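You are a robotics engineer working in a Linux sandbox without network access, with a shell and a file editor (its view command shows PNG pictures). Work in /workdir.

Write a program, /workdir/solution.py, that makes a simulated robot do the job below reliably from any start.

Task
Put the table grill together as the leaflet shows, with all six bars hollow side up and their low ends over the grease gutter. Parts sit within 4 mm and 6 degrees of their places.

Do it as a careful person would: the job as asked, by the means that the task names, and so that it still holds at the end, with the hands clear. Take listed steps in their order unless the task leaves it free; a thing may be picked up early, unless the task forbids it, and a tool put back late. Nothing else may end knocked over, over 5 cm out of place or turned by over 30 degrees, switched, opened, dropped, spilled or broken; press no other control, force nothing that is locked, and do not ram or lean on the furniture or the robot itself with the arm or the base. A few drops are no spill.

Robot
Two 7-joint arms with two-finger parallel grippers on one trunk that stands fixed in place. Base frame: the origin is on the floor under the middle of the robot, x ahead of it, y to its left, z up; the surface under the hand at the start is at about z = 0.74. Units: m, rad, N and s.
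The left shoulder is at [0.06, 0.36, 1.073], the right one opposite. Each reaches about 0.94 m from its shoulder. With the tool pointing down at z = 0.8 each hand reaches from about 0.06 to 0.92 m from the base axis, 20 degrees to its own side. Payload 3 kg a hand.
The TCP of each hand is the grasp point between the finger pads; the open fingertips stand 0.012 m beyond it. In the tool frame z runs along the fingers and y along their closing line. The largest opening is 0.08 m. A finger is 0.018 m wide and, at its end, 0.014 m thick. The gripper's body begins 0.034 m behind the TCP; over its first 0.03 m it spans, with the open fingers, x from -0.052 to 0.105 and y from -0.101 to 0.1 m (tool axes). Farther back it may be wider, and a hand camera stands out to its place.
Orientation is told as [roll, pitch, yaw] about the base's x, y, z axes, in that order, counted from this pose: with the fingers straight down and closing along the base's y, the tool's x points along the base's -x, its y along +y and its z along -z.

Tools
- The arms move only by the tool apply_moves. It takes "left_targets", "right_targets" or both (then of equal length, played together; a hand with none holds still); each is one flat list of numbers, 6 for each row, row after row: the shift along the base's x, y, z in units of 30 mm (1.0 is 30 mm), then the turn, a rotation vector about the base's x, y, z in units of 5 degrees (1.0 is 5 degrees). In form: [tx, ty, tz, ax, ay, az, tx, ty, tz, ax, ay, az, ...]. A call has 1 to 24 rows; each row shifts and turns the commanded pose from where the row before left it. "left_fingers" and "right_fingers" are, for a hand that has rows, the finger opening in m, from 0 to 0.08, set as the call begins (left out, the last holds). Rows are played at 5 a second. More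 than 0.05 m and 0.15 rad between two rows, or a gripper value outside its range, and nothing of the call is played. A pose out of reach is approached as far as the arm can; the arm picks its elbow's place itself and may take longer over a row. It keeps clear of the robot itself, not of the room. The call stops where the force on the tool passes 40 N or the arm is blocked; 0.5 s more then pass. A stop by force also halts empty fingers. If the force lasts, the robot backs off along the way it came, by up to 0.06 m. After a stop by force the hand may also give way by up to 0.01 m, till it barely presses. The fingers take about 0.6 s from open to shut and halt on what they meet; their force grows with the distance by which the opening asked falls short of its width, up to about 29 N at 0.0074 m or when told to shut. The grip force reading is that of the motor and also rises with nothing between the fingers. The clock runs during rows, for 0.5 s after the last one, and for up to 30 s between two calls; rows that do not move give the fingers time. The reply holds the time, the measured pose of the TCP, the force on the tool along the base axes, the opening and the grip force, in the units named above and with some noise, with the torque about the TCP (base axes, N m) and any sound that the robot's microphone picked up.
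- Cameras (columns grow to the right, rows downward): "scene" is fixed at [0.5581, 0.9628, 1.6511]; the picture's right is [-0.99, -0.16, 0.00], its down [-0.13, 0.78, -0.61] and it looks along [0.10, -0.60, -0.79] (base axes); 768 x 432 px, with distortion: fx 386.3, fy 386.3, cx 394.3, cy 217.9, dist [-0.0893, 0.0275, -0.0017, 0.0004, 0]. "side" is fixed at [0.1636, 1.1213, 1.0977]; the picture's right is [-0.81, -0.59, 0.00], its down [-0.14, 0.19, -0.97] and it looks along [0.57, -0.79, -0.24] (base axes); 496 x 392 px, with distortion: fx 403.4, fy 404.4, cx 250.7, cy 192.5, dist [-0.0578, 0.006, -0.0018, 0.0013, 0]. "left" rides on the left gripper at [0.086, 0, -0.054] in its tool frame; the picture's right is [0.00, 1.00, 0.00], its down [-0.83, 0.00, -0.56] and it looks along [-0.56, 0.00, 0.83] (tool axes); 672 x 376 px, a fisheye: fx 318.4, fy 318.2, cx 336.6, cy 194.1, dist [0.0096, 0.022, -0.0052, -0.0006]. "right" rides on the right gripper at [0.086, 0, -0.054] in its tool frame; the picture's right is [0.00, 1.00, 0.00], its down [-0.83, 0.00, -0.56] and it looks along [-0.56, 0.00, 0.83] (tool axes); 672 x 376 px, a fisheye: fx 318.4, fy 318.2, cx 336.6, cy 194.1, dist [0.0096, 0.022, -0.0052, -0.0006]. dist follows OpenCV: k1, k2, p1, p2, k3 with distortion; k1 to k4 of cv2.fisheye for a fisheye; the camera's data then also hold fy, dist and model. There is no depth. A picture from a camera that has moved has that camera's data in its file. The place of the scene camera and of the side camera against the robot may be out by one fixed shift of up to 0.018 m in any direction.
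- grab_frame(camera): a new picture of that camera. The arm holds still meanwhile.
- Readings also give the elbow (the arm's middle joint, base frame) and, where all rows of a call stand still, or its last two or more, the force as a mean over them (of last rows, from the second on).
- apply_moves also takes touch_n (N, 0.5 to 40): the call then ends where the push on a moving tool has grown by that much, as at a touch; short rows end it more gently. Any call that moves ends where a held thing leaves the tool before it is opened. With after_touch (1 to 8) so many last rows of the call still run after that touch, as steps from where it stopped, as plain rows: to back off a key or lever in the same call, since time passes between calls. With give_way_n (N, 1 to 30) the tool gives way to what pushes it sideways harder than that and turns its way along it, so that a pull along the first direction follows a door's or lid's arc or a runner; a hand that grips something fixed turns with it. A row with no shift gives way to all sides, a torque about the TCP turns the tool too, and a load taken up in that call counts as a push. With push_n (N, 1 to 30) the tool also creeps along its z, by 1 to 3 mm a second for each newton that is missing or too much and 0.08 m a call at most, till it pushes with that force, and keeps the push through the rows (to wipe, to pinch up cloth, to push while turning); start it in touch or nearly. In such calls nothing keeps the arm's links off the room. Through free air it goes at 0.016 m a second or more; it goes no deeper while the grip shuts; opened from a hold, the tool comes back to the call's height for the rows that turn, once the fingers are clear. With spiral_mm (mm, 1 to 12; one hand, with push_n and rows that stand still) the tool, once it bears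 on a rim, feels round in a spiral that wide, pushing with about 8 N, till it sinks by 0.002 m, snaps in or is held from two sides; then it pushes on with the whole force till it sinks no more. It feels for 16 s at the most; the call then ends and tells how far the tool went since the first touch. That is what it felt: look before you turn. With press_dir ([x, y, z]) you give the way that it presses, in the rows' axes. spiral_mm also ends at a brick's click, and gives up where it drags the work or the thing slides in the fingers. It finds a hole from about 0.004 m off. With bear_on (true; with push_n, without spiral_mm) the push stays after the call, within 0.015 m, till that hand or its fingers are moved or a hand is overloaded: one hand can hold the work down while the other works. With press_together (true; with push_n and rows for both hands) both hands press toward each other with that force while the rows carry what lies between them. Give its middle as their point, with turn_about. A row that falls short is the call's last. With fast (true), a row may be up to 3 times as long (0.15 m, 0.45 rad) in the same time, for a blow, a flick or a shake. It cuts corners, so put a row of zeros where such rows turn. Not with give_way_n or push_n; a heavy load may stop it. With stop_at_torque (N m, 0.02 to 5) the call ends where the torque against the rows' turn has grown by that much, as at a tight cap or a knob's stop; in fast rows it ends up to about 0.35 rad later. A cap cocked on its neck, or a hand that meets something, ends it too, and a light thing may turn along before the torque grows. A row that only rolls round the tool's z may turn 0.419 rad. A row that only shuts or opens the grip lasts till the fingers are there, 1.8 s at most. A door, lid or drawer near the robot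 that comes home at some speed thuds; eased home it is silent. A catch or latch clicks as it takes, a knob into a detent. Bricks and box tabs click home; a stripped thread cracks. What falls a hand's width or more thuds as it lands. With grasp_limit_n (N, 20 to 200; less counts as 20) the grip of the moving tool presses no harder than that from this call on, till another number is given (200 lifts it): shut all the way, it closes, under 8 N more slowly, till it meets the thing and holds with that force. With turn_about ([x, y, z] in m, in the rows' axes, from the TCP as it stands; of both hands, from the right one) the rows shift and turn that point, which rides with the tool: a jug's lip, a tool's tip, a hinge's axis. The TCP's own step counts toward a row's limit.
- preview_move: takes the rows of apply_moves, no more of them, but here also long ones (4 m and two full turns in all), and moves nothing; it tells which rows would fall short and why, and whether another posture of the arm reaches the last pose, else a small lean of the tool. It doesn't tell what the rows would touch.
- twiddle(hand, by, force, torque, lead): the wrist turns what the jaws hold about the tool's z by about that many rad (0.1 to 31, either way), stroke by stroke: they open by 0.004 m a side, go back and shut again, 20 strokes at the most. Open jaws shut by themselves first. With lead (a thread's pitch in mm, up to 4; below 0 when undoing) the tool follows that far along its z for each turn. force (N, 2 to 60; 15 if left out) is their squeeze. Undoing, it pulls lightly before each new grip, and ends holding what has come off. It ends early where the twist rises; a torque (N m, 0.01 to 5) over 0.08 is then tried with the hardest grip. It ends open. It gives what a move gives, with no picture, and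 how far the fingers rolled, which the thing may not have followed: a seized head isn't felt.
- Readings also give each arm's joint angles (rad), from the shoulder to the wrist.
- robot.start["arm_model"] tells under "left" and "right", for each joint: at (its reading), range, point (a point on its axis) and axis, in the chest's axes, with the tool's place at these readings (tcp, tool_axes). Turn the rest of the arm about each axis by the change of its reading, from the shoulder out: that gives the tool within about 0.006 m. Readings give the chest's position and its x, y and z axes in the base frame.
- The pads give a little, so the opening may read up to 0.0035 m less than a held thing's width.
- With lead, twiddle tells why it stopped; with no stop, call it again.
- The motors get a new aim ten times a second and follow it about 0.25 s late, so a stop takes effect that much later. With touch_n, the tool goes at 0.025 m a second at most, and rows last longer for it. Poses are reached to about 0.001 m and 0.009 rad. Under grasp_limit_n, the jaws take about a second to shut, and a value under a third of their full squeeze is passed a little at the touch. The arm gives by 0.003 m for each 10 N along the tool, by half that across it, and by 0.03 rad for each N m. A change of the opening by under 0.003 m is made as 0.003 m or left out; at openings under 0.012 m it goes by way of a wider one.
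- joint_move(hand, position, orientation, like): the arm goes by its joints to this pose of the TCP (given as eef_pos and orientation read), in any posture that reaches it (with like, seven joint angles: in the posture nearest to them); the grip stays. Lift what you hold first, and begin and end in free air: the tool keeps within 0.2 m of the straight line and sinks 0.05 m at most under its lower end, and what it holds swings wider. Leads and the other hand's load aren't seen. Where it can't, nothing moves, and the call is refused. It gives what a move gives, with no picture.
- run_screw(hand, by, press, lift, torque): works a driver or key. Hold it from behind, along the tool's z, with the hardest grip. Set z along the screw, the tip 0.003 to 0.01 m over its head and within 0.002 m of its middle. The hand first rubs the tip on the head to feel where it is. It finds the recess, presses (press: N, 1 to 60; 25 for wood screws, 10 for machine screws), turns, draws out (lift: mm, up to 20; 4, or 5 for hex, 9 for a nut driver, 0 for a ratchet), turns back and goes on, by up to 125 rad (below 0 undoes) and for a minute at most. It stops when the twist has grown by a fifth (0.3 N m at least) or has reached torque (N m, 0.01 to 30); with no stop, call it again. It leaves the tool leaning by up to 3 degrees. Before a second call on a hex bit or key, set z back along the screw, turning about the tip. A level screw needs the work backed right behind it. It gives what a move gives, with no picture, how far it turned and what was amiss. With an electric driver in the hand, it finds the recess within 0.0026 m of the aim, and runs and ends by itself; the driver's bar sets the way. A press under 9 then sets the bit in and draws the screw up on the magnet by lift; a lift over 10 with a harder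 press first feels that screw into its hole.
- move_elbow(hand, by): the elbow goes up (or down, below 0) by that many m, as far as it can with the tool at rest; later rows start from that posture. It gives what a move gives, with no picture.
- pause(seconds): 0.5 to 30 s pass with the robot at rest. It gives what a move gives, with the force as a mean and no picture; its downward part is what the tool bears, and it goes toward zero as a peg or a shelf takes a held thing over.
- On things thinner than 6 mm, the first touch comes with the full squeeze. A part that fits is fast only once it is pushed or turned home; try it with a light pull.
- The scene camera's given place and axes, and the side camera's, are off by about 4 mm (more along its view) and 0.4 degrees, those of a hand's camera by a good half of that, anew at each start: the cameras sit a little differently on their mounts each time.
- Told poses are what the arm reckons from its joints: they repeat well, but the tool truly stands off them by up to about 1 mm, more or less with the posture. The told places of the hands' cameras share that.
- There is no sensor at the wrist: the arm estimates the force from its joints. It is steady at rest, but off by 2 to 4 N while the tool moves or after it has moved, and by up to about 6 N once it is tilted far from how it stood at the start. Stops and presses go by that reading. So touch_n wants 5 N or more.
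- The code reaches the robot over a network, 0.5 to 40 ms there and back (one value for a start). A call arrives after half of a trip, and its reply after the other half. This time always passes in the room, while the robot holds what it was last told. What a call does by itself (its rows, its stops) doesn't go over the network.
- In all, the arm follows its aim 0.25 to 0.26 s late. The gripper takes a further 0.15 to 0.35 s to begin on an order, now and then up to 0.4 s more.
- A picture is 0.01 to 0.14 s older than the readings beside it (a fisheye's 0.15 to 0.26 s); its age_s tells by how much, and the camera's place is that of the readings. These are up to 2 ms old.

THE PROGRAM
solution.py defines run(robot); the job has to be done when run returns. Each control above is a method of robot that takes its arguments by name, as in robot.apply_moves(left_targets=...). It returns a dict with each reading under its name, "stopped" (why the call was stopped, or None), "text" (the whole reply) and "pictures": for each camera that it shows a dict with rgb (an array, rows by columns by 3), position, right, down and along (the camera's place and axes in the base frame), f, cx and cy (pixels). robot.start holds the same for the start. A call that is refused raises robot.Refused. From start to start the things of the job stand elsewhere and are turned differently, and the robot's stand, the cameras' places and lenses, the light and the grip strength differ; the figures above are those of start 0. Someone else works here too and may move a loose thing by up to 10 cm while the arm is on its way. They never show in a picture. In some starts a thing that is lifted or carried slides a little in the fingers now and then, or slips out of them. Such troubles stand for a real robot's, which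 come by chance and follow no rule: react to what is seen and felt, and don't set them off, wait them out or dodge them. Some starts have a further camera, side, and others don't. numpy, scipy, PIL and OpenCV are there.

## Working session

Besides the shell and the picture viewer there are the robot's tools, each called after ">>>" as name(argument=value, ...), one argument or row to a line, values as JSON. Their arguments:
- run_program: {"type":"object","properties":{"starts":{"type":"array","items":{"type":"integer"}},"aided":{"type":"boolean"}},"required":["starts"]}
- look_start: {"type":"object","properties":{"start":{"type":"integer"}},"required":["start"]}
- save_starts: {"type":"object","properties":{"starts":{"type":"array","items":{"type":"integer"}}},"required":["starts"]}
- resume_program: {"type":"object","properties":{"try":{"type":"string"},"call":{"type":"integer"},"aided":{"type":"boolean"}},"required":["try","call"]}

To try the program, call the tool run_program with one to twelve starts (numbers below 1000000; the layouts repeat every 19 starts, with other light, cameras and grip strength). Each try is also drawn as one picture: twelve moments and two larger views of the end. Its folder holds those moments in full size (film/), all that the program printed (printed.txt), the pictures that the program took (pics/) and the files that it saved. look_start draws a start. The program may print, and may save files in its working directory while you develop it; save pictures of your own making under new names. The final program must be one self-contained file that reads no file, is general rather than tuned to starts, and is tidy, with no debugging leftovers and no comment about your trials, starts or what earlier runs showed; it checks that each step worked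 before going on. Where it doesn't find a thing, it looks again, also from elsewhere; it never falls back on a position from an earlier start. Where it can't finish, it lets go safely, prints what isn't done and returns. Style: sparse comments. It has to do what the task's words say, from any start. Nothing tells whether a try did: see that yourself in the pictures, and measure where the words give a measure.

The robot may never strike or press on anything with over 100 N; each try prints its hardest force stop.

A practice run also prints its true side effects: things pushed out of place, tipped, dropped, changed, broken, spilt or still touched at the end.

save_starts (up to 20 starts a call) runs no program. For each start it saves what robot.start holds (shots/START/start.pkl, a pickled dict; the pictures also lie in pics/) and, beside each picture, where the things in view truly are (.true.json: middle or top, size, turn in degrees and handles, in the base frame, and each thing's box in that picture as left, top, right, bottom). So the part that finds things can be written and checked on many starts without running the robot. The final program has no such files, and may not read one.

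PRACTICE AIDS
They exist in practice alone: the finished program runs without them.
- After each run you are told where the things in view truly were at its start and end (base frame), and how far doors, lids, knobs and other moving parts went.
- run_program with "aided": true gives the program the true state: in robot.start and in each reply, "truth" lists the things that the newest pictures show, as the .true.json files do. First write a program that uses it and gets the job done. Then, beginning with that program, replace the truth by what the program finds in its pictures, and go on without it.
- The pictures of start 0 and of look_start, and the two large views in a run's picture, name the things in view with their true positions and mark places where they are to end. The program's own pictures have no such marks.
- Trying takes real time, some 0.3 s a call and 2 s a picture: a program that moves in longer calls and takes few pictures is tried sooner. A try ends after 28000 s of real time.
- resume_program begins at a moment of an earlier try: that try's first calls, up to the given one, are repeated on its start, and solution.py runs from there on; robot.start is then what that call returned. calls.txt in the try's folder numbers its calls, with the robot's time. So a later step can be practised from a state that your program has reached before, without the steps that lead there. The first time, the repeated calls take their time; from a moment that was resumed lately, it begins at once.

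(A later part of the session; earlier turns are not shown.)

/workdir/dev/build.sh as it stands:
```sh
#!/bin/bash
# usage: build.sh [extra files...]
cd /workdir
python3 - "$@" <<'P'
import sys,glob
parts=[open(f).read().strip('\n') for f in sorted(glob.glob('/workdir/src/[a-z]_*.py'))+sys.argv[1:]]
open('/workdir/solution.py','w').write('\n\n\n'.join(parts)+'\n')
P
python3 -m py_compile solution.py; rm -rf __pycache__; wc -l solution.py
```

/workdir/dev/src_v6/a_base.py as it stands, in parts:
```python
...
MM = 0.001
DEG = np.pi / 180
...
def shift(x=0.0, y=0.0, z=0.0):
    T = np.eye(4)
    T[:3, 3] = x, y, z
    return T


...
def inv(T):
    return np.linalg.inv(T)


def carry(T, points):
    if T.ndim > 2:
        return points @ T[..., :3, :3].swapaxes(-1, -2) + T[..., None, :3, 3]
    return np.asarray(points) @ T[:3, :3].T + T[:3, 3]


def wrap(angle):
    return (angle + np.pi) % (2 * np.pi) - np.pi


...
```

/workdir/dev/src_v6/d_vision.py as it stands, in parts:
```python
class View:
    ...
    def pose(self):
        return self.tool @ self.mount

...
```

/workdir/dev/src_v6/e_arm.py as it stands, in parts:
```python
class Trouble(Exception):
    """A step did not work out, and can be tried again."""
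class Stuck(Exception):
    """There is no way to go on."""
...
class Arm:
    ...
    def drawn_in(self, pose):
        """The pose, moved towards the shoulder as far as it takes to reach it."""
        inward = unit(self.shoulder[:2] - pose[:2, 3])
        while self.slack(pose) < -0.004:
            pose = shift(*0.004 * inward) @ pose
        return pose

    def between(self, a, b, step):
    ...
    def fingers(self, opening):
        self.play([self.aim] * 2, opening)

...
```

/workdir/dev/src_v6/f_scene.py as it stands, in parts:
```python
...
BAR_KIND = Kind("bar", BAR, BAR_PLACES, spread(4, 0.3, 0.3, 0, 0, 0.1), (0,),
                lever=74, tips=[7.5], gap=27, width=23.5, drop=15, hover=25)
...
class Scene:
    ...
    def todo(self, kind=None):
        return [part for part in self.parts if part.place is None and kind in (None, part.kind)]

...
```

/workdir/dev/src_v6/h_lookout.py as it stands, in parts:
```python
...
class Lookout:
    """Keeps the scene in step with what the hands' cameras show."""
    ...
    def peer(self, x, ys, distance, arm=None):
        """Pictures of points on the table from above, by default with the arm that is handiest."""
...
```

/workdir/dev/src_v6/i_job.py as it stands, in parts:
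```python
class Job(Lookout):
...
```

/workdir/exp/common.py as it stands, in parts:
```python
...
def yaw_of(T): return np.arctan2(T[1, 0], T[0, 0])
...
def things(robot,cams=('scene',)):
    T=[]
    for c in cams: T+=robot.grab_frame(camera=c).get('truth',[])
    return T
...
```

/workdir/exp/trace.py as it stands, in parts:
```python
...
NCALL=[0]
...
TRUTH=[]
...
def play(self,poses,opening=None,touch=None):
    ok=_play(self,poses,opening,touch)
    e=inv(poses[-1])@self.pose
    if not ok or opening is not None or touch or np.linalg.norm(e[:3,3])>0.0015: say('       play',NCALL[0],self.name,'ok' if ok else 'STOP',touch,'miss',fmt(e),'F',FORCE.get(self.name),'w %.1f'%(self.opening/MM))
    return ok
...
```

View /workdir/dev/m1.png

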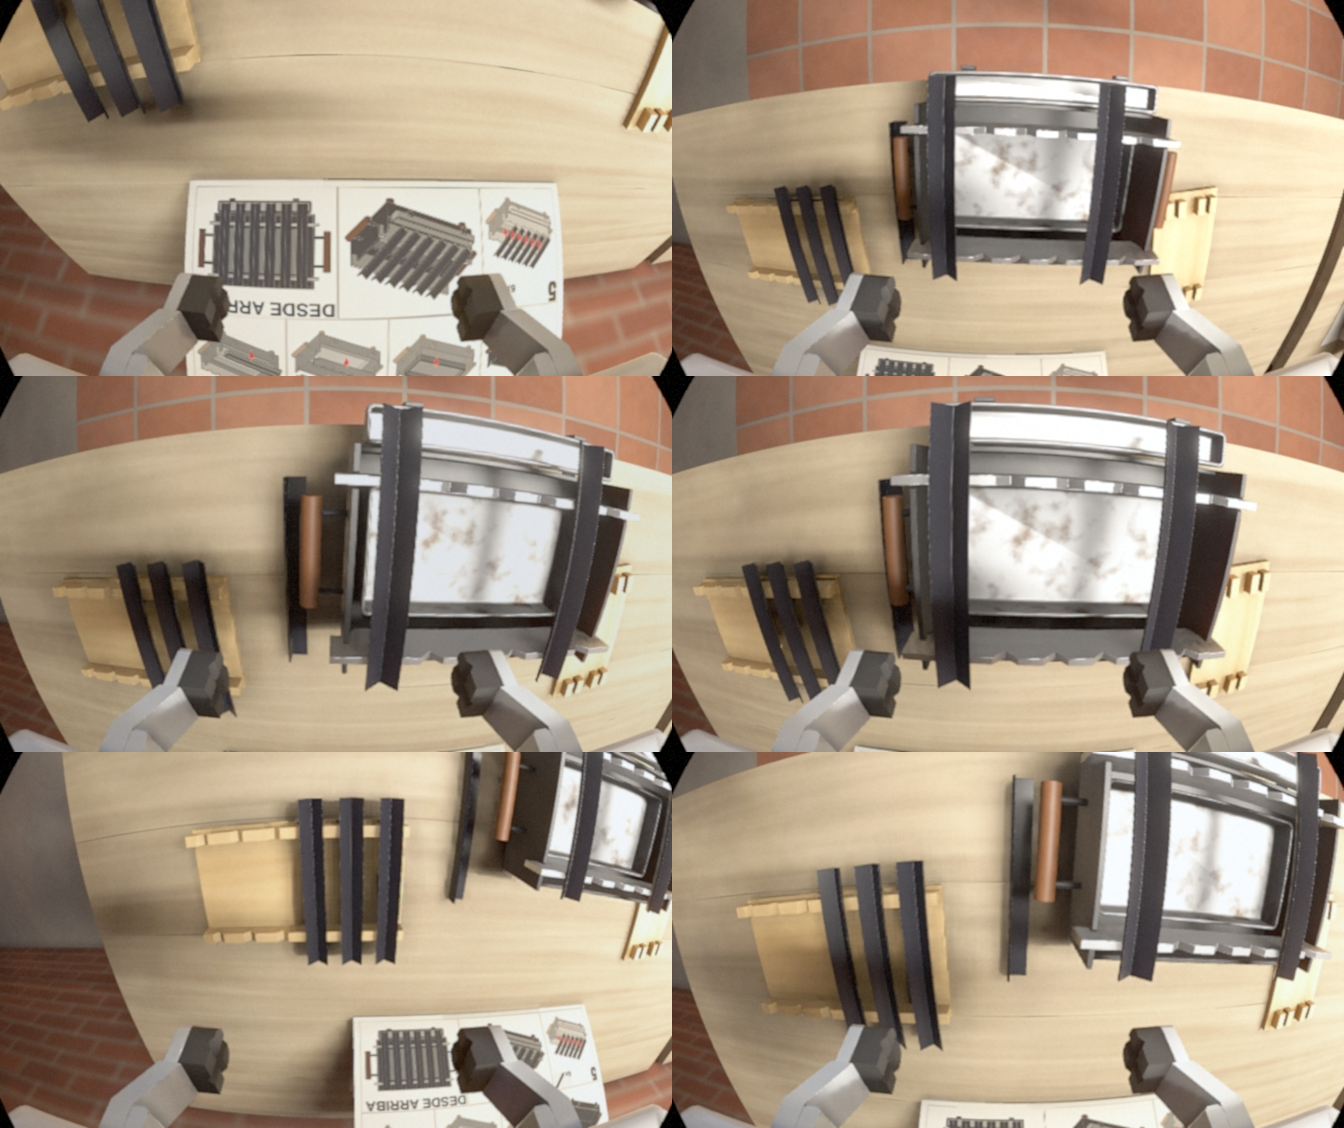

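```bash
cd /workdir; for f in exp/x1[0-9].py exp/x9.py; do echo "=== $f"; head -c 900 $f; done; for r in runs/0[345]*_*; do if grep -q -i "dropp" $r/printed.txt 2>/dev/null; then echo "$r: $(tr '\n' '|' < $r/printed.txt | cut -c1-200)"; fi; done | head -40
```

```text
=== exp/x10.py
_step=Job.step
NS=[0]
def step(self):
    NS[0]+=1
    if NS[0]>STEPS: raise Stuck('enough')
    _step(self)
Job.step=step
STEPS=3
=== exp/x11.py
def run(robot):
    job=Job(Spy(robot));scene=job.scene;rng=np.random.default_rng(int(robot.start['left_eef_pos'][0]*1e4))
    while job.overview is None or any(t.lost for t in scene.things): job.step()
    out=[];D=[]
    for part in scene.parts[1:4]+[scene.parts[i] for i in (4,9,6,5,8,7)]:
        try:
            kind=part.kind;planner=Planner(scene,job.arms)
            picks=planner.pick_costs(kind,part.pose,planner.around(part),scene.brazier.pose)+kind.costs+rng.random(len(kind.costs))*1.5
            if not np.isfinite(picks.min()): continue
            a,h,g=np.unravel_index(picks.argmin(),picks.shape);arm=job.arms[a];grip=HALF_TURNS[h]@kind.grips[g]
            job.pick(arm,part,grip,None);start=job.origin.pose
            hgt=rng.uniform(0.04,0.09);arm.slide(shift(z=hgt-0.04)@arm.aim)
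            arm.fingers(kind.width+3*MM);part.put(part.pose);part.lost=True
            snapsh=== exp/x12.py
_lh=Lookout.look_holding
DROPPED={}
RNG=np.random.default_rng(1)
def look_holding(self,arm,part):
    DROPPED[part]=DROPPED.get(part,0)+1
    if DROPPED[part]==2 and self.goal.carrier:
        h=RNG.uniform(0,0.035);arm.slide(shift(z=h)@arm.aim)
        say('DROP',part.name,'%.0f'%((h+part.kind.hover)/MM),'call',NCALL[0]);print('drop',part.name,'%.0f'%((h+part.kind.hover)/MM),end='; ')
        arm.fingers(part.kind.width+3*MM);arm.fingers(0.0)
    return _lh(self,arm,part)
Lookout.look_holding=look_holding
Job.PATIENCE=40
import builtins
def print(*a,**k):
    if not str(a[0]).startswith('Trying'): builtins.print(*a,**k)
=== exp/x13.py
def run(robot):
    job=Job(Spy(robot));scene=job.scene;rng=np.random.default_rng(int(robot.start['left_eef_pos'][0]*1e4))
    while job.overview is None or any(t.lost for t in scene.things): job.step()
    out=[];D=[]
    for part in scene.parts[1:3]:
      for k in range(4):
        try:
            kind=part.kind;planner=Planner(scene,job.arms)
            picks=planner.pick_costs(kind,part.pose,planner.around(part),scene.brazier.pose)+kind.costs+rng.random(len(kind.costs))*0.5
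            a,h,g=np.unravel_index(picks.argmin(),picks.shape);arm=job.arms[a];grip=HALF_TURNS[h]@kind.grips[g]
            job.pick(arm,part,grip,None);start=job.origin.pose
            hgt=rng.uniform(0.06,0.14);side=rng.uniform(-4,4)*MM;arm.slide(shift(*start[:3,1]*side+(hgt-0.04)*UP)@arm.aim)
            arm.fingers(kind.width+8*MM);part.put(part.pose);part.lost=True
            snapshot();n=len(LOG)
      === exp/x14.py
# experiment: drag the brazier over the gutter first, so that the gutter has to be drawn out
_arrange=Job.arrange
def arrange(self):
    if not hasattr(self,'forced'):
        self.forced=1;S=self.scene;B=S.brazier.pose;g=inv(B)@S.parts[3].pose
        ends=carry(g,np.array([[-0.11,0,0],[0.11,0,0]]))[:,1];side=np.sign(g[1,3])
        d=np.abs(ends).min()-0.083-0.024
        goal=B@shift(y=side*d);P=Planner(S,self.arms)
        self.drag(*P.drag(goal)[1:],goal);S.parts[3].lost=True
        say('forced',fmt(inv(S.brazier.pose)@S.parts[3].pose));return True
    return _arrange(self)
Job.arrange=arrange
_place=Job.place
def place(self,arm,part,berth):
    _place(self,arm,part,berth)
    if part.kind is PAN_KIND: raise Stuck('experiment over')
Job.place=place
=== exp/x15.py
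def run(robot):
    spy=Spy(robot);job=Job(spy);scene=job.scene
    while job.overview is None or any(t.lost for t in scene.things): job.step()
    arm=job.arms[0];B=scene.brazier;job.use(arm);grip=PINCHES[0]@HALF_TURNS[0]
    if not arm.reaches(B.pose@grip): grip=PINCHES[0]@HALF_TURNS[1]
    arm.travel(shift(z=0.035)@B.pose@grip,0.016);job.locate(B,[arm.look()]);arm.feel_to(B.pose@grip);arm.fingers(0.0)
    base=arm.aim
    for lift,step in ((0,0.004),(0,0.008),(0.003,0.004),(0.003,0.008),(0.006,0.008)):
        arm.slide(shift(z=lift)@base);o=['F0',FORCE['left'].round(0)]
        for d in (-0.04,0.0):
            F=[];a=arm.aim
            for k in (0.5,1):
                goal=shift(x=d,z=lift)@base;ok=arm.slide(a+(goal-a)*k*np.array([0,0,0,1]),step=step);F.append((ok,FORCE['left'].round(0).tolist()))
                if not ok: break
            o+=[d,F]
        print(lift,step,*o)
  === exp/x16.py
def run(robot):
    spy=Spy(robot);job=Job(spy);L,R=job.arms
    LY=shift(0,-0.021,0.003)@turn(x=-90*DEG)
    def rail(arm):
        arm.look();c=[t for t in TRUTH[0] if 'rail' in t['name']]
        return min(c,key=lambda t:np.linalg.norm(np.array(t['centre'])-arm.pose[:3,3])) if c else None
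    def show(tag,arm):
        t=rail(arm);print(tag,arm.name,'miss',fmt(inv(want[arm.name])@arm.pose),'w %.1f'%(arm.opening/MM),t and (carry(inv(arm.pose),t['centre'])/MM).round(1),t and t['tilt'],np.round(arm.joints,1))
        spy.grab_frame(camera='scene')
    want={}
    def go(arm,T,**k):
        want[arm.name]=T;ok=arm.slide(T,step=0.02,**k)
        if not ok: print('STOP')
    flat=shift(0.828,0.298,0.764)@turn(z=6*DEG);g=shift(-0.036,0,-0.002)@TIPS
    L.travel(shift(z=0.03)@flat@g,0.06);want['left']=flat@g;L.feel_to(flat@g);L.fingers(0.0);show('grip',L)
    go(L,shift(z=0.04)@L.aim);show('=== exp/x17.py
_pick=Job.pick
PLAN={}
def pick(self,arm,part,grip,goal):
    _pick(self,arm,part,grip,goal)
    if part.kind is RAIL_KIND:
        if not PLAN:
            rng=np.random.default_rng(int(self.robot.start['left_eef_pos'][0]*1e5));PLAN.update(n=int(rng.integers(2)),h=rng.uniform(0.06,0.12),y=rng.choice([-1,1])*rng.uniform(3,6)*MM)
        if PLAN['n']==0:
            PLAN['n']=-9;start=self.origin.pose
            arm.slide(shift(*start[:3,1]*PLAN['y']+(PLAN['h']-0.04)*UP)@arm.aim);arm.fingers(0.014);arm.fingers(0.0)
            print('dropped',len(self.scene.todo(RAIL_KIND)),'h%.0f y%.0f'%(PLAN['h']/MM,PLAN['y']/MM))
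        PLAN['n']-=1
Job.pick=pick
_adv=Job.advance
def advance(self):
    if self.scene.next_kind() is GUTTER_KIND: raise Stuck('enough')
    _adv(self)
Job.advance=advance
=== exp/x18.py
def run(robot):
    spy=Spy(robot);job=Job(spy);L,R=job.arms
    def rail():
        L.look();c=[t for t in TRUTH[0] if 'rail' in t['name'] and t['tilt']>45];return c[0] if c else None
    L.travel(shift(0.7,0.39,0.95)@DOWNWARD,0.04);t=rail()
    for depth,opening,x in ((0.002,0.04,-0.03),(0.003,0.04,-0.03),(0.005,0.04,-0.03),(0.003,0.0,-0.03)):
        flat=shift(*t['centre'])@turn(z=t['yaw']*DEG);dip=flat@shift(x,0,0.003)@turn(z=-90*DEG)@TIPS
        L.travel(shift(z=0.02)@dip,opening);L.slide(shift(z=-depth)@dip,step=0.004);F=FORCE['left'].copy()
        way=shift(*-0.05*flat[:3,0]);ok=L.slide(way@shift(z=-depth)@dip,step=0.004);F2=FORCE['left'].copy()
        L.slide(shift(z=0.06)@L.aim);n=rail()
        print(depth,opening,ok,F,F2,'moved',((np.array(n['centre'])-t['centre'])@flat[:3,:3]/MM).round(1),n['yaw']);t=n
    job.use(None)
=== exp/x19.py
_pick=Job.pick
PLAN={}
def pick(self,arm,part,grip,goal):
    _pick(self,arm,part,grip,goal)
    if part.kind is RAIL_KIND:
        if not PLAN:
            rng=np.random.default_rng(int(self.robot.start['left_eef_pos'][0]*1e5)+7);PLAN.update(n=int(rng.integers(2)),h=rng.uniform(0.05,0.1),y=rng.choice([-1,1])*rng.uniform(8,22)*MM)
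        if PLAN['n']==0:
            PLAN['n']=-9;start=self.origin.pose
            arm.slide(shift(*start[:3,1]*PLAN['y']+(PLAN['h']-0.04)*UP)@arm.aim@turn(x=8*DEG));arm.fingers(0.014);arm.fingers(0.0)
            print('dropped',len(self.scene.todo(RAIL_KIND)),'h%.0f y%.0f'%(PLAN['h']/MM,PLAN['y']/MM))
        PLAN['n']-=1
Job.pick=pick
_adv=Job.advance
def advance(self):
    if self.scene.next_kind() is GUTTER_KIND: raise Stuck('enough')
    _adv(self)
Job.advance=advance
=== exp/x9.py
def run(robot):
    A=Arm.__new__(Arm);A.robot=robot;A.name='left';A.side=1;A.shoulder=np.array([0.06,0.36,1.073]);A.read(robot.start);A.aim=A.pose
    t0=robot.start['clock']
    def show(tag,r):
        A.read(r);g=robot.grab_frame(camera='left');T=[t for t in g['truth'] if 'pan' in t['name']]
        t=min(T,key=lambda t:np.linalg.norm(t['centre']-A.pose[:3,3]))
        print(tag,'t%.1f'%(r['clock']-t0),'z%.0f'%((A.pose[2,3]-.74)/MM),t['centre'],(carry(inv(A.pose),t['centre'])/MM).round(0),'tilt',t['tilt'],'w%.1f'%(A.opening/MM),'g%.0f'%r['left_gripper_force'],A.force,str(r['stopped'])[:20])
    show('0',robot.pause(seconds=0.5))
    for i in range(12):
        show(i,robot.apply_moves(left_targets=[0,0,0.4,0,0,0]))
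        if A.opening<1*MM: break
runs/058_start152: Trying again: the coal pan is no longer where it was.|dropped 2 h110 y-3|Trying again: the rail has left the fingers.|Stopping: the rail could not be found.|Not in place: 2 x rail, 1 x gutter, 6 x bar
runs/058_start161: dropped 1 h77 y-6|Trying again: the rail has left the fingers.|Stopping: no arm can take a rail to its place.|Not in place: 1 x rail, 1 x gutter, 6 x bar|real 243 cpu 44|
runs/058_start163: dropped 2 h109 y4|Trying again: the rail has left the fingers.|Stopping: no arm can take a rail to its place.|Not in place: 1 x rail, 1 x gutter, 6 x bar|real 199 cpu 41|
```

```bash
cd /workdir; cat > exp/x20.py <<'E'
_place=Job.place
NB=[0]
def place(self,arm,part,berth):
    if part.kind is not BAR_KIND: return _place(self,arm,part,berth)
    rng=np.random.default_rng(int(self.robot.start['left_eef_pos'][0]*1e5)+NB[0]);NB[0]+=1
    if NB[0]<=1+int(self.robot.start['left_eef_pos'][0]*1e5)%2: return _place(self,arm,part,berth)
    goal=shift(z=0.1)@berth.pose@inv(part.seat);goal[2,3]=arm.CLEAR_Z+0.02
    corners=[arm.aim]+[shift(z=max(arm.CLEAR_Z-T[2,3],0))@T for T in (arm.aim,goal)]
    path=[arm.drawn_in(T) for T in arm.between(*corners[:2],0.02)+arm.between(*corners[1:],0.04)]
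    k=int(rng.integers(2,len(path)));arm.play(path[:k]);at=part.pose;c=NCALL[0]
    arm.play(path[k:],0.026);arm.fingers(0.0);c2=NCALL[0]
    T=[t for t in self.robot.grab_frame(camera='scene')['truth'] if t['name']=='grill bar']
    V=self.peer(at[0,3],[at[1,3]+0.5*(goal[1,3]-at[1,3])],0.36);T+=[t for t in TRUTH[0] if t['name']=='grill bar']
    known=[p.pose[:3,3] for p in self.scene.parts if p.kind is BAR_KIND and p is not part]+GONE
    t=max(T,key=lambda t:min(np.linalg.norm(t['centre']-q) for q in known));GONE.append(np.array(t['centre']))
    B,S=self.scene.brazier.pose,self.scene.stands[0].pose
    print('drop call',c2,'%d/%d'%(k,len(path)),'B',(carry(inv(B),t['centre'])/MM).round().astype(int),'S',(carry(inv(S),t['centre'])[:2]/MM).round().astype(int),'tilt',t['tilt'],'yaw %.0f'%(wrap(2*(t['yaw']*DEG-yaw_of(B)))/2/DEG),'h',round((t['foot_top_z'][1]-t['foot_top_z'][0])/MM))
    self.scene.parts.remove(part);self.scene.things.remove(part);raise Trouble('x')
GONE=[]
Job.place=place
Lookout.inspect_=Lookout.inspect
_step=Job.step
def step(self):
    if self.overview is not None and not self.scene.todo(): raise Stuck('enough')
    _step(self)
Job.step=step
import builtins
def print(*a,**k):
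    if not str(a[0]).startswith(('Trying again: x','Stopping: enough','The grill','real')): builtins.print(*a,**k)
E
dev/build.sh exp/common.py exp/trace.py exp/x20.py
```

```text
1845 solution.py
```

>>> run_program(
  starts=[100,101,102,103,104,105,106,107],
  aided=true,
)

```text
start 100: the program ran to its end; ended at 800 s after 404 calls; force stops 0; side effects: none; picture: runs/066_start100/film.png
truly, at the start (base frame, m): table brazier middle [0.843, 0.012, 0.789], turned -92.0 degrees; coal pan middle [0.84, 0.482, 0.754], turned 8.0 degrees; grease gutter middle [0.638, 0.007, 0.75], turned 84.0 degrees; notched rail middle [0.794, 0.298, 0.771], turned 8.0 degrees; notched rail middle [0.8, 0.249, 0.771], turned 8.0 degrees; grill bar middle [0.786, -0.204, 0.769], turned -89.0 degrees; grill bar middle [0.786, -0.244, 0.769], turned -89.0 degrees; grill bar middle [0.787, -0.284, 0.769], turned -89.0 degrees; grill bar middle [0.788, -0.324, 0.769], turned -89.0 degrees; grill bar middle [0.789, -0.364, 0.769], turned -89.0 degrees; grill bar middle [0.79, -0.404, 0.769], turned -89.0 degrees; slotted block middle [0.797, 0.273, 0.752], turned -82.0 degrees
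truly, at the end (base frame, m): table brazier middle [0.665, 0.05, 0.789], turned -92.0 degrees; coal pan middle [0.683, 0.051, 0.778], turned 88.0 degrees; grease gutter middle [0.584, 0.054, 0.808], turned 88.0 degrees; notched rail middle [0.622, 0.052, 0.823], turned -92.0 degrees; notched rail middle [0.742, 0.048, 0.831], turned -92.0 degrees; grill bar middle [0.786, -0.205, 0.769], turned -89.0 degrees; grill bar middle [0.787, -0.245, 0.769], turned -89.0 degrees; grill bar middle [0.763, -0.225, 0.776], turned -89.0 degrees; grill bar middle [0.678, -0.068, 0.854], turned -94.0 degrees; grill bar middle [0.666, -0.039, 0.846], turned -92.0 degrees; grill bar middle [0.671, 0.105, 0.846], turned -92.0 degrees
drop call 202 12/15 B [118   0 115] S [ 104 -240] tilt 45 yaw -2 h 41
drop call 217 7/14 B [273  90  37] S [ 23 -79] tilt 1 yaw 3 h 16
Trying again: the fingers did not get hold of the bar.
Trying again: the fingers did not get hold of the bar.
Trying again: the fingers did not get hold of the bar.
Trying again: the fingers did not get hold of the bar.
Trying again: the fingers did not get hold of the bar.
Trying again: the fingers did not get hold of the bar.
Trying again: the bar stand is no longer where it was.
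Trying again: the fingers did not get hold of the bar.
Trying again: the bar is no longer where it was.
Trying again: the bar stand is no longer where it was.
Trying again: the bar stand is no longer where it was.
Trying again: the fingers did not get hold of the bar.
Trying again: the fingers did not get hold of the bar.
Trying again: the fingers did not get hold of the bar.
Stopping: too many steps went wrong.
Not in place: 2 x bar

start 101: the program ran to its end; ended at 755 s after 356 calls; force stops 0; side effects: none; picture: runs/066_start101/film.png
truly, at the start (base frame, m): table brazier middle [0.789, 0.171, 0.789], turned -89.0 degrees; coal pan middle [0.681, 0.626, 0.754], turned -92.0 degrees; grease gutter middle [0.622, 0.167, 0.75], turned -78.0 degrees; notched rail middle [0.708, 0.441, 0.771], turned 5.0 degrees; notched rail middle [0.712, 0.391, 0.771], turned 5.0 degrees; grill bar middle [0.665, -0.055, 0.769], turned -78.0 degrees; grill bar middle [0.673, -0.095, 0.769], turned -78.0 degrees; grill bar middle [0.682, -0.134, 0.769], turned -78.0 degrees; grill bar middle [0.69, -0.173, 0.769], turned -78.0 degrees; grill bar middle [0.698, -0.212, 0.769], turned -78.0 degrees; grill bar middle [0.707, -0.251, 0.769], turned -78.0 degrees; notched block middle [0.686, -0.153, 0.754], turned -78.0 degrees; slotted block middle [0.71, 0.416, 0.752], turned -85.0 degrees
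truly, at the end (base frame, m): table brazier middle [0.711, 0.153, 0.789], turned -89.0 degrees; coal pan middle [0.729, 0.154, 0.778], turned -88.0 degrees; grease gutter middle [0.63, 0.151, 0.808], turned -89.0 degrees; notched rail middle [0.669, 0.153, 0.823], turned -89.0 degrees; notched rail middle [0.789, 0.156, 0.831], turned -89.0 degrees; grill bar middle [0.665, -0.057, 0.769], turned -78.0 degrees; grill bar middle [0.674, -0.096, 0.769], turned -78.0 degrees; grill bar middle [0.695, -0.069, 0.776], turned -78.0 degrees; grill bar middle [0.704, 0.007, 0.745], turned -80.0 degrees; grill bar middle [0.719, 0.064, 0.846], turned -89.0 degrees; grill bar middle [0.717, 0.136, 0.846], turned -89.0 degrees
drop call 178 11/13 B [ 87 -15 107] S [ -76 -207] tilt 4 yaw -0 h 28
drop call 193 8/12 B [144 -29   6] S [ -52 -154] tilt 45 yaw 9 h 27
drop call 208 5/11 B [223 -41  38] S [-25 -80] tilt 9 yaw 11 h 19
Trying again: the fingers did not get hold of the bar.
Trying again: the bar stand is no longer where it was.
Trying again: the fingers did not get hold of the bar.
Trying again: the fingers did not get hold of the bar.
Trying again: the fingers did not get hold of the bar.
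Trying again: the fingers did not get hold of the bar.
Trying again: the bar is no longer where it was.
Trying again: the fingers did not get hold of the bar.
Trying again: the fingers did not get hold of the bar.
Trying again: the fingers did not get hold of the bar.
Trying again: the fingers did not get hold of the bar.
Trying again: the fingers did not get hold of the bar.
Trying again: the fingers did not get hold of the bar.
Stopping: too many steps went wrong.
Not in place: 1 x bar

start 102: the program ran to its end; ended at 142 s after 60 calls; force stops 0; side effects: none; picture: runs/066_start102/film.png
truly, at the start (base frame, m): table brazier middle [0.899, 0.104, 0.789], turned -93.0 degrees; coal pan middle [0.833, 0.521, 0.754], turned 164.0 degrees; grease gutter middle [0.684, 0.273, 0.75], turned -99.0 degrees; notched rail middle [0.864, 0.37, 0.771], turned -4.0 degrees; notched rail middle [0.861, 0.32, 0.771], turned -4.0 degrees; grill bar middle [0.773, -0.115, 0.769], turned -98.0 degrees; grill bar middle [0.767, -0.155, 0.769], turned -98.0 degrees; grill bar middle [0.762, -0.194, 0.769], turned -98.0 degrees; grill bar middle [0.756, -0.234, 0.769], turned -98.0 degrees; grill bar middle [0.751, -0.274, 0.769], turned -98.0 degrees; grill bar middle [0.746, -0.313, 0.769], turned -98.0 degrees; notched block middle [0.759, -0.214, 0.754], turned -98.0 degrees; slotted block middle [0.862, 0.345, 0.752], turned -94.0 degrees
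truly, at the end (base frame, m): table brazier middle [0.955, 0.146, 0.789], turned -93.0 degrees; coal pan middle [0.833, 0.521, 0.754], turned 164.0 degrees; grease gutter middle [0.677, 0.436, 0.75], turned -90.0 degrees; notched rail middle [0.864, 0.37, 0.771], turned -4.0 degrees; notched rail middle [0.861, 0.32, 0.771], turned -4.0 degrees; grill bar middle [0.773, -0.115, 0.769], turned -98.0 degrees; grill bar middle [0.767, -0.155, 0.769], turned -98.0 degrees; grill bar middle [0.762, -0.194, 0.769], turned -98.0 degrees; grill bar middle [0.756, -0.234, 0.769], turned -98.0 degrees; grill bar middle [0.751, -0.274, 0.769], turned -98.0 degrees; grill bar middle [0.746, -0.313, 0.769], turned -98.0 degrees
Trying again: the brazier is no longer where it was.
Stopping: no arm can take a coal pan to its place.
Not in place: 1 x coal pan, 2 x rail, 1 x gutter, 6 x bar

start 103: the program ran to its end; ended at 487 s after 246 calls; force stops 0; side effects: none; picture: runs/066_start103/film.png
truly, at the start (base frame, m): table brazier middle [0.781, 0.201, 0.789], turned 0.0 degrees; coal pan middle [0.662, 0.708, 0.754], turned -67.0 degrees; grease gutter middle [0.711, 0.34, 0.75], turned -4.0 degrees; notched rail middle [0.785, 0.512, 0.771], turned 4.0 degrees; notched rail middle [0.788, 0.462, 0.771], turned 4.0 degrees; grill bar middle [0.639, -0.035, 0.769], turned -56.0 degrees; grill bar middle [0.661, -0.068, 0.769], turned -56.0 degrees; grill bar middle [0.683, -0.102, 0.769], turned -56.0 degrees; grill bar middle [0.706, -0.135, 0.769], turned -56.0 degrees; grill bar middle [0.728, -0.168, 0.769], turned -56.0 degrees; grill bar middle [0.75, -0.202, 0.769], turned -56.0 degrees; notched block middle [0.695, -0.118, 0.754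], turned -56.0 degrees
truly, at the end (base frame, m): table brazier middle [0.725, 0.143, 0.789], turned -1.0 degrees; coal pan middle [0.725, 0.162, 0.778], turned 0.0 degrees; grease gutter middle [0.724, 0.063, 0.808], turned 179.0 degrees; notched rail middle [0.725, 0.221, 0.831], turned 0.0 degrees; notched rail middle [0.724, 0.101, 0.823], turned 0.0 degrees; grill bar middle [0.743, 0.149, 0.846], turned 179.0 degrees; grill bar middle [0.662, -0.069, 0.769], turned -56.0 degrees; grill bar middle [0.662, -0.018, 0.773], turned 41.0 degrees; grill bar middle [0.638, 0.133, 0.848], turned -5.0 degrees; grill bar middle [0.728, -0.17, 0.771], turned -56.0 degrees; grill bar middle [0.746, -0.12, 0.775], turned 133.0 degrees
drop call 161 2/14 B [ -60 -231   29] S [  0 -61] tilt 0 yaw -55 h 15
drop call 176 5/24 B [ -32 -256   32] S [ -8 -23] tilt 3 yaw -59 h 26
drop call 193 12/14 B [-86 -30 108] S [ -92 -241] tilt 8 yaw -4 h 42
drop call 208 6/14 B [   6 -265   44] S [-35   5] tilt 180 yaw -30 h 16
Trying again: the fingers did not get hold of the bar.
Trying again: the bar stand is no longer where it was.
drop call 242 6/15 B [   8 -332   31] S [-10 -20] tilt 18 yaw -55 h 22

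start 104: the program ran to its end; ended at 665 s after 335 calls; force stops 0; side effects: grill bar is still touched; picture: runs/066_start104/film.png
truly, at the start (base frame, m): table brazier middle [0.813, 0.06, 0.789], turned -85.0 degrees; coal pan middle [0.749, 0.505, 0.754], turned 57.0 degrees; grease gutter middle [0.623, 0.169, 0.75], turned -86.0 degrees; notched rail middle [0.821, 0.329, 0.771], turned 6.0 degrees; notched rail middle [0.827, 0.279, 0.771], turned 6.0 degrees; grill bar middle [0.742, -0.182, 0.769], turned -95.0 degrees; grill bar middle [0.738, -0.222, 0.769], turned -95.0 degrees; grill bar middle [0.734, -0.262, 0.769], turned -95.0 degrees; grill bar middle [0.731, -0.301, 0.769], turned -95.0 degrees; grill bar middle [0.727, -0.341, 0.769], turned -95.0 degrees; grill bar middle [0.724, -0.381, 0.769], turned -95.0 degrees; notched block middle [0.733, -0.281, 0.754], turned -95.0 degrees
truly, at the end (base frame, m): table brazier middle [0.695, 0.063, 0.789], turned -85.0 degrees; coal pan middle [0.713, 0.064, 0.778], turned 95.0 degrees; grease gutter middle [0.615, 0.055, 0.808], turned -85.0 degrees; notched rail middle [0.654, 0.06, 0.823], turned -85.0 degrees; notched rail middle [0.773, 0.07, 0.831], turned -85.0 degrees; grill bar middle [0.742, -0.182, 0.769], turned -95.0 degrees; grill bar middle [0.736, -0.23, 0.773], turned -103.0 degrees; grill bar middle [0.735, -0.262, 0.769], turned -95.0 degrees; grill bar middle [0.493, -0.609, 1.031], turned -95.0 degrees; grill bar middle [0.715, -0.244, 0.781], turned -100.0 degrees; grill bar middle [0.705, 0.01, 0.846], turned -85.0 degrees
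drop call 178 6/15 B [305 -20  37] S [-18  40] tilt 1 yaw -10 h 16
drop call 193 5/13 B [354 -13  34] S [-2 -8] tilt 45 yaw -10 h 27
Trying again: the fingers did not get hold of the bar.
Trying again: the fingers did not get hold of the bar.
Trying again: the fingers did not get hold of the bar.
Trying again: the fingers did not get hold of the bar.
Trying again: the fingers did not get hold of the bar.
Trying again: the fingers did not get hold of the bar.
Trying again: the fingers did not get hold of the bar.
Trying again: the fingers did not get hold of the bar.
Trying again: the bar stand is no longer where it was.
Stopping: the bar stand could not be found.
Not in place: 3 x bar

start 105: the program ran to its end; ended at 781 s after 391 calls; force stops 0; side effects: grill bar was dropped, not set down; grill bar was dropped, not set down; grill bar was dropped, not set down; picture: runs/066_start105/film.png
truly, at the start (base frame, m): table brazier middle [0.823, 0.221, 0.789], turned 80.0 degrees; coal pan middle [0.765, 0.692, 0.754], turned 153.0 degrees; grease gutter middle [0.646, 0.213, 0.75], turned -92.0 degrees; notched rail middle [0.751, 0.51, 0.771], turned 3.0 degrees; notched rail middle [0.753, 0.46, 0.771], turned 3.0 degrees; grill bar middle [0.791, -0.05, 0.769], turned -120.0 degrees; grill bar middle [0.771, -0.084, 0.769], turned -120.0 degrees; grill bar middle [0.751, -0.119, 0.769], turned -120.0 degrees; grill bar middle [0.731, -0.154, 0.769], turned -120.0 degrees; grill bar middle [0.711, -0.188, 0.769], turned -120.0 degrees; grill bar middle [0.691, -0.223, 0.769], turned -120.0 degrees; notched block middle [0.741, -0.136, 0.754], turned -120.0 degrees
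truly, at the end (base frame, m): table brazier middle [0.706, 0.205, 0.789], turned 81.0 degrees; coal pan middle [0.688, 0.208, 0.778], turned -99.0 degrees; grease gutter middle [0.786, 0.191, 0.808], turned -99.0 degrees; notched rail middle [0.748, 0.198, 0.823], turned -100.0 degrees; notched rail middle [0.629, 0.218, 0.831], turned -100.0 degrees; grill bar middle [0.79, -0.05, 0.773], turned -125.0 degrees; grill bar middle [0.747, -0.017, 0.776], turned -125.0 degrees; grill bar middle [0.787, 0.007, 0.747], turned -115.0 degrees; grill bar middle [0.683, 0.118, 0.846], turned 81.0 degrees; grill bar middle [0.716, 0.058, 0.745], turned -97.0 degrees; grill bar middle [0.692, 0.153, 0.846], turned -99.0 degrees
drop call 178 9/13 B [-143  -53    5] S [ 119 -156] tilt 45 yaw 2 h 27
drop call 195 28/29 B [-89 -10 106] S [ 178 -192] tilt 4 yaw 0 h 28
drop call 211 11/29 B [-182 -130    7] S [  32 -148] tilt 43 yaw -16 h 30
drop call 226 5/11 B [-211  -96   36] S [  55 -108] tilt 45 yaw -26 h 28
Trying again: the bar stand is no longer where it was.
Trying again: the bar stand is no longer where it was.
Trying again: the fingers did not get hold of the bar.
Trying again: the bar stand is no longer where it was.
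Trying again: the bar stand is no longer where it was.
Trying again: the bar stand is no longer where it was.
Trying again: the bar stand is no longer where it was.
Trying again: the bar is no longer where it was.

start 106: the program ran to its end; ended at 429 s after 221 calls; force stops 0; side effects: grill bar was dropped, not set down; grill bar was dropped, not set down; grill bar was dropped, not set down; picture: runs/066_start106/film.png
truly, at the start (base frame, m): table brazier middle [0.737, 0.09, 0.789], turned -90.0 degrees; coal pan middle [0.755, 0.532, 0.754], turned 10.0 degrees; grease gutter middle [0.578, 0.156, 0.75], turned -101.0 degrees; notched rail middle [0.723, 0.372, 0.771], turned -5.0 degrees; notched rail middle [0.719, 0.322, 0.771], turned -5.0 degrees; grill bar middle [0.826, -0.196, 0.769], turned -123.0 degrees; grill bar middle [0.804, -0.229, 0.769], turned -123.0 degrees; grill bar middle [0.782, -0.263, 0.769], turned -123.0 degrees; grill bar middle [0.76, -0.296, 0.769], turned -123.0 degrees; grill bar middle [0.738, -0.33, 0.769], turned -123.0 degrees; grill bar middle [0.716, -0.363, 0.769], turned -123.0 degrees; notched block middle [0.771, -0.28, 0.754], turned -123.0 degrees; slotted block middle [0.721, 0.347, 0.752], turned -95.0 degrees
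truly, at the end (base frame, m): table brazier middle [0.737, 0.09, 0.789], turned -90.0 degrees; coal pan middle [0.754, 0.09, 0.778], turned -90.0 degrees; grease gutter middle [0.655, 0.09, 0.808], turned -90.0 degrees; notched rail middle [0.815, 0.09, 0.831], turned -90.0 degrees; notched rail middle [0.695, 0.09, 0.823], turned -90.0 degrees; grill bar middle [0.741, 0.0, 0.846], turned -90.0 degrees; grill bar middle [0.742, 0.072, 0.846], turned -90.0 degrees; grill bar middle [0.777, -0.192, 0.771], turned -106.0 degrees; grill bar middle [0.746, -0.118, 0.745], turned -100.0 degrees; grill bar middle [0.748, -0.052, 0.745], turned -107.0 degrees; grill bar middle [0.741, 0.036, 0.846], turned -90.0 degrees
drop call 172 5/13 B [281  21  32] S [ 45 -77] tilt 45 yaw -16 h 63
drop call 187 8/14 B [189  -4   5] S [ 117 -140] tilt 45 yaw -15 h 27
drop call 202 10/14 B [142  -8   5] S [ 146 -177] tilt 45 yaw -17 h 27
drop call 217 14/15 B [ 54 -15 106] S [ 200 -247] tilt 4 yaw -0 h 28

start 107: the program ran to its end; ended at 462 s after 233 calls; force stops 0; side effects: none; picture: runs/066_start107/film.png
truly, at the start (base frame, m): table brazier middle [0.803, 0.229, 0.789], turned -93.0 degrees; coal pan middle [0.846, 0.674, 0.754], turned 50.0 degrees; grease gutter middle [0.574, -0.094, 0.75], turned -85.0 degrees; notched rail middle [0.674, 0.48, 0.771], turned 2.0 degrees; notched rail middle [0.675, 0.43, 0.771], turned 2.0 degrees; grill bar middle [0.721, 0.017, 0.769], turned -86.0 degrees; grill bar middle [0.723, -0.023, 0.769], turned -86.0 degrees; grill bar middle [0.726, -0.062, 0.769], turned -86.0 degrees; grill bar middle [0.729, -0.102, 0.769], turned -86.0 degrees; grill bar middle [0.731, -0.142, 0.769], turned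 -86.0 degrees; grill bar middle [0.734, -0.182, 0.769], turned -86.0 degrees; notched block middle [0.727, -0.082, 0.754], turned -86.0 degrees; slotted block middle [0.674, 0.455, 0.752], turned -88.0 degrees
truly, at the end (base frame, m): table brazier middle [0.744, 0.246, 0.789], turned -93.0 degrees; coal pan middle [0.762, 0.245, 0.778], turned 87.0 degrees; grease gutter middle [0.662, 0.249, 0.808], turned -93.0 degrees; notched rail middle [0.702, 0.247, 0.823], turned -93.0 degrees; notched rail middle [0.822, 0.242, 0.831], turned -93.0 degrees; grill bar middle [0.747, 0.191, 0.846], turned -92.0 degrees; grill bar middle [0.743, 0.222, 0.852], turned -100.0 degrees; grill bar middle [0.727, -0.062, 0.769], turned -86.0 degrees; grill bar middle [0.75, 0.263, 0.846], turned -92.0 degrees; grill bar middle [0.753, 0.076, 0.745], turned -99.0 degrees; grill bar middle [0.734, -0.182, 0.769], turned -86.0 degrees; slotted block middle [0.675, 0.454, 0.752], turned -89.0 degrees
Trying again: the coal pan is no longer where it was.
drop call 168 10/13 B [ 23 -18 112] S [ -34 -303] tilt 63 yaw -7 h 41
drop call 183 2/14 B [307 -20  29] S [  0 -21] tilt 0 yaw 7 h 15
drop call 198 14/16 B [-19 -13 106] S [ -44 -343] tilt 4 yaw 1 h 28
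drop call 213 9/17 B [168  -1   5] S [ -35 -156] tilt 45 yaw -6 h 27
drop call 229 2/14 B [427  -7  29] S [  0 100] tilt 0 yaw 7 h 15
```

```bash
cd /workdir; cp dev/final_v6.py solution.py; grep -l "no arm can take a coal" runs/*/printed.txt; tail -30 runs/066_start102/trace.txt | cut -c1-150; grep -h -A12 "^drag" runs/066_start100/trace.txt | cut -c1-150 | head -30; cat dev/end0*.txt | grep -n "^33[0-9]" | cut -c1-80
```

```text
runs/054_start335/printed.txt
runs/066_start102/printed.txt
!! Trouble the brazier is no longer where it was
find brazier call 53 t 153 cpu 25 q [ 0.2  1.1  0.2  1.1 -0.3  0.8 -1.2] [-0.1 -0.4 -0.4  2.5 -0.2  1.  -0.3]
       play 54 left ok None miss [ 0.4 -0.1 -0.1] [-0.2 -0.1  0.1] F [-0.8 -0.3 -1.4] w 79.6
       play 56 left ok None miss [-0.1 -0.1  0. ] [ 0.  -0.1  0.1] F [1.  1.7 0.8] w 79.6
     fit brazier+ v [21] d [ 0.4  3.3 -1.3] [-0.  -0.   0.1] sup 0.78 n 340 m 1.60
     fit brazier+ v [21] d [-0.4 -3.3 -1.1] [-0. -0.  0.] sup 0.63 n 343 m 1.37
     fit brazier+ v [21] d [ 1.5  4.9 -1. ] [ 0.  -0.   0.1] sup 0.35 n 350 m 0.73
     fit brazier+ v [21] d [-1.6 14.3 -1.1] [-0.  0. -0.] sup 0.38 n 344 m 0.86
     fit brazier+ v [21] d [-19.9   1.   -0.7] [ 0.  -0.   0.1] sup 0.45 n 320 m 0.75
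     fit brazier+ v [21] d [16.3 -0.7  0.2] [-0.   0.  -0.2] sup 0.35 n 322 m 0.69
     fit brazier+ v [21] d [ 1.  -1.2 -1.2] [ 0.  -0.  -0.3] sup 0.57 n 337 m 1.24
     fit brazier+ v [21] d [-1.2  2.2 -1.1] [-0.   0.   0.1] sup 0.44 n 332 m 0.98
     fit brazier+ v [21] d [-3.4  6.9 -0.4] [ 0.  -0.   0.1] sup 0.23 n 362 m 0.44
     fit brazier+ v [21] d [ 3.5 12.3  0.1] [-0.  0.  0.] sup 0.21 n 342 m 0.43
     fit brazier+ v [21] d [ 0.2 -1.6 -1. ] [-0.  0.  0.] sup 0.29 n 350 m 0.63
     fit brazier+ v [21] d [ -0.2 -18.5  -0.8] [ 0.  -0.   0.1] sup 0.36 n 350 m 0.73
     fit brazier+ v [21] d [ 7.8 -3.4 -1.1] [0. 0. 1.] sup 0.40 n 316 m 0.82
     fit brazier+ v [21] d [-9.1  3.  -0.1] [ 0.  -0.  -2.2] sup 0.28 n 304 m 0.59
     fit brazier+ v [21] d [-15.2  -0.6  -0.7] [-0.  -0.   2.5] sup 0.20 n 350 m 0.41
     fit brazier+ v [21] d [ 11.1 -15.8   0.5] [ 0.  -0.   0.3] sup 0.23 n 349 m 0.45
     fit brazier+ v [21] d [ 0.1  1.  -0.1] [0.  0.  0.2] sup 0.41 n 324 m 0.70
     fit brazier+ v [21] d [ 0.1 -1.   0.5] [-0. -0. -0.] sup 0.33 n 327 m 0.59
     fit brazier+ v [20] d [ 0.9  4.6 -0. ] [ 0.   0.  -0.1] sup 0.33 n 289 m 0.54
     fit brazier+ v [20] d [ -1.9 -15.   -0.1] [ 0.   0.  -1.3] sup 0.29 n 237 m 0.54
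       play 58 left ok None miss [-0.2 -0.   0.1] [ 0.1 -0.   0.1] F [-0.2  0.1 -0.7] w 79.6
     fit brazier+ v [22] d [-0.8 -0.3  0.7] [ 0.  -0.   0.1] sup 0.82 n 322 m 1.75
     fit brazier+ v [22] d [0.7 0.3 0.9] [-0.   0.   0.3] sup 0.60 n 321 m 1.35
arrange  call 59 t 165 cpu 28 q [ 0.3  1.  -0.   0.9 -0.   1.   0.3] [-0.1 -0.4 -0.4  2.5 -0.2  1.  -0.3]
arrange  call 59 t 165 cpu 29 q [ 0.3  1.  -0.   0.9 -0.   1.   0.3] [-0.1 -0.4 -0.4  2.5 -0.2  1.  -0.3]
finish  call 59 t 166 cpu 29 q [ 0.3  1.  -0.   0.9 -0.   1.   0.3] [-0.1 -0.4 -0.4  2.5 -0.2  1.  -0.3]
drag left [-35. -81.  57.] [  0. 180.   0.] [681.3  51.3 740.2] [ -0.   -0.  -92.5] call 49 t 142 cpu 25 q [-0.1 -0.4 -0.4  2.5 -0.2  1.  -0.4] [ 0.  
       play 51 left ok None miss [0.5 1.1 0.5] [-0.   0.2 -0.1] F [ 1.5 -0.7  0.1] w 16.1
     fit brazier+ v [18] d [-0.5 -0.9 -0.2] [-0.  0. -0.] sup 0.89 n 376 m 1.79
     fit gutter+ v [18] d [-1.5  0.9  0.2] [-0.  -0.  -0.2] sup 0.95 n 144 m 1.92
       play 54 left ok 7.0 miss [0.2 0.2 0.5] [-0.  -0.2 -0.1] F [2.2 0.8 1.9] w 16.1
     fit brazier+ v [19] d [ 0.2  0.  -0.2] [0.  0.  0.1] sup 0.95 n 121 m 1.94
       play 56 left ok 7.0 miss [0.1 0.1 0.1] [-0.  -0.2 -0.1] F [1.9 0.5 0.9] w 16.1
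       play 57 left ok None miss [0.1 0.1 0.1] [-0.  -0.1 -0.1] F [ 1.7 -0.2  0.6] w 4.0
       play 60 left ok None miss [-0.6  0.2  0.7] [-0.   0.2  0.3] F [ 2.3 -0.4 -0.2] w 16.1
     fit brazier+ v [20] d [ 1.8 -0.1  0.4] [-0.  -0.   0.2] sup 0.93 n 291 m 1.83
arrange  call 63 t 171 cpu 26 q [ 0.6  0.6 -0.2  1.4 -0.2  1.3 -1. ] [-0.3 -0.4 -0.2  2.5 -0.1  1.  -0.4]
pick left coal pan [-21.9 -53.5  25.8] [  -0. -170.   -0.] berth(brazier 0 [ 0.  0. 24.] [0. 0. 0.]) call 63 t 172 cpu 27 q [ 0.6  0.6 -0.2  1.4 -0.2 
       play 64 left ok None miss [0.1 0.1 0.2] [0.1 0.1 0.1] F [ 2.6  1.9 -0.8] w 12.0
```

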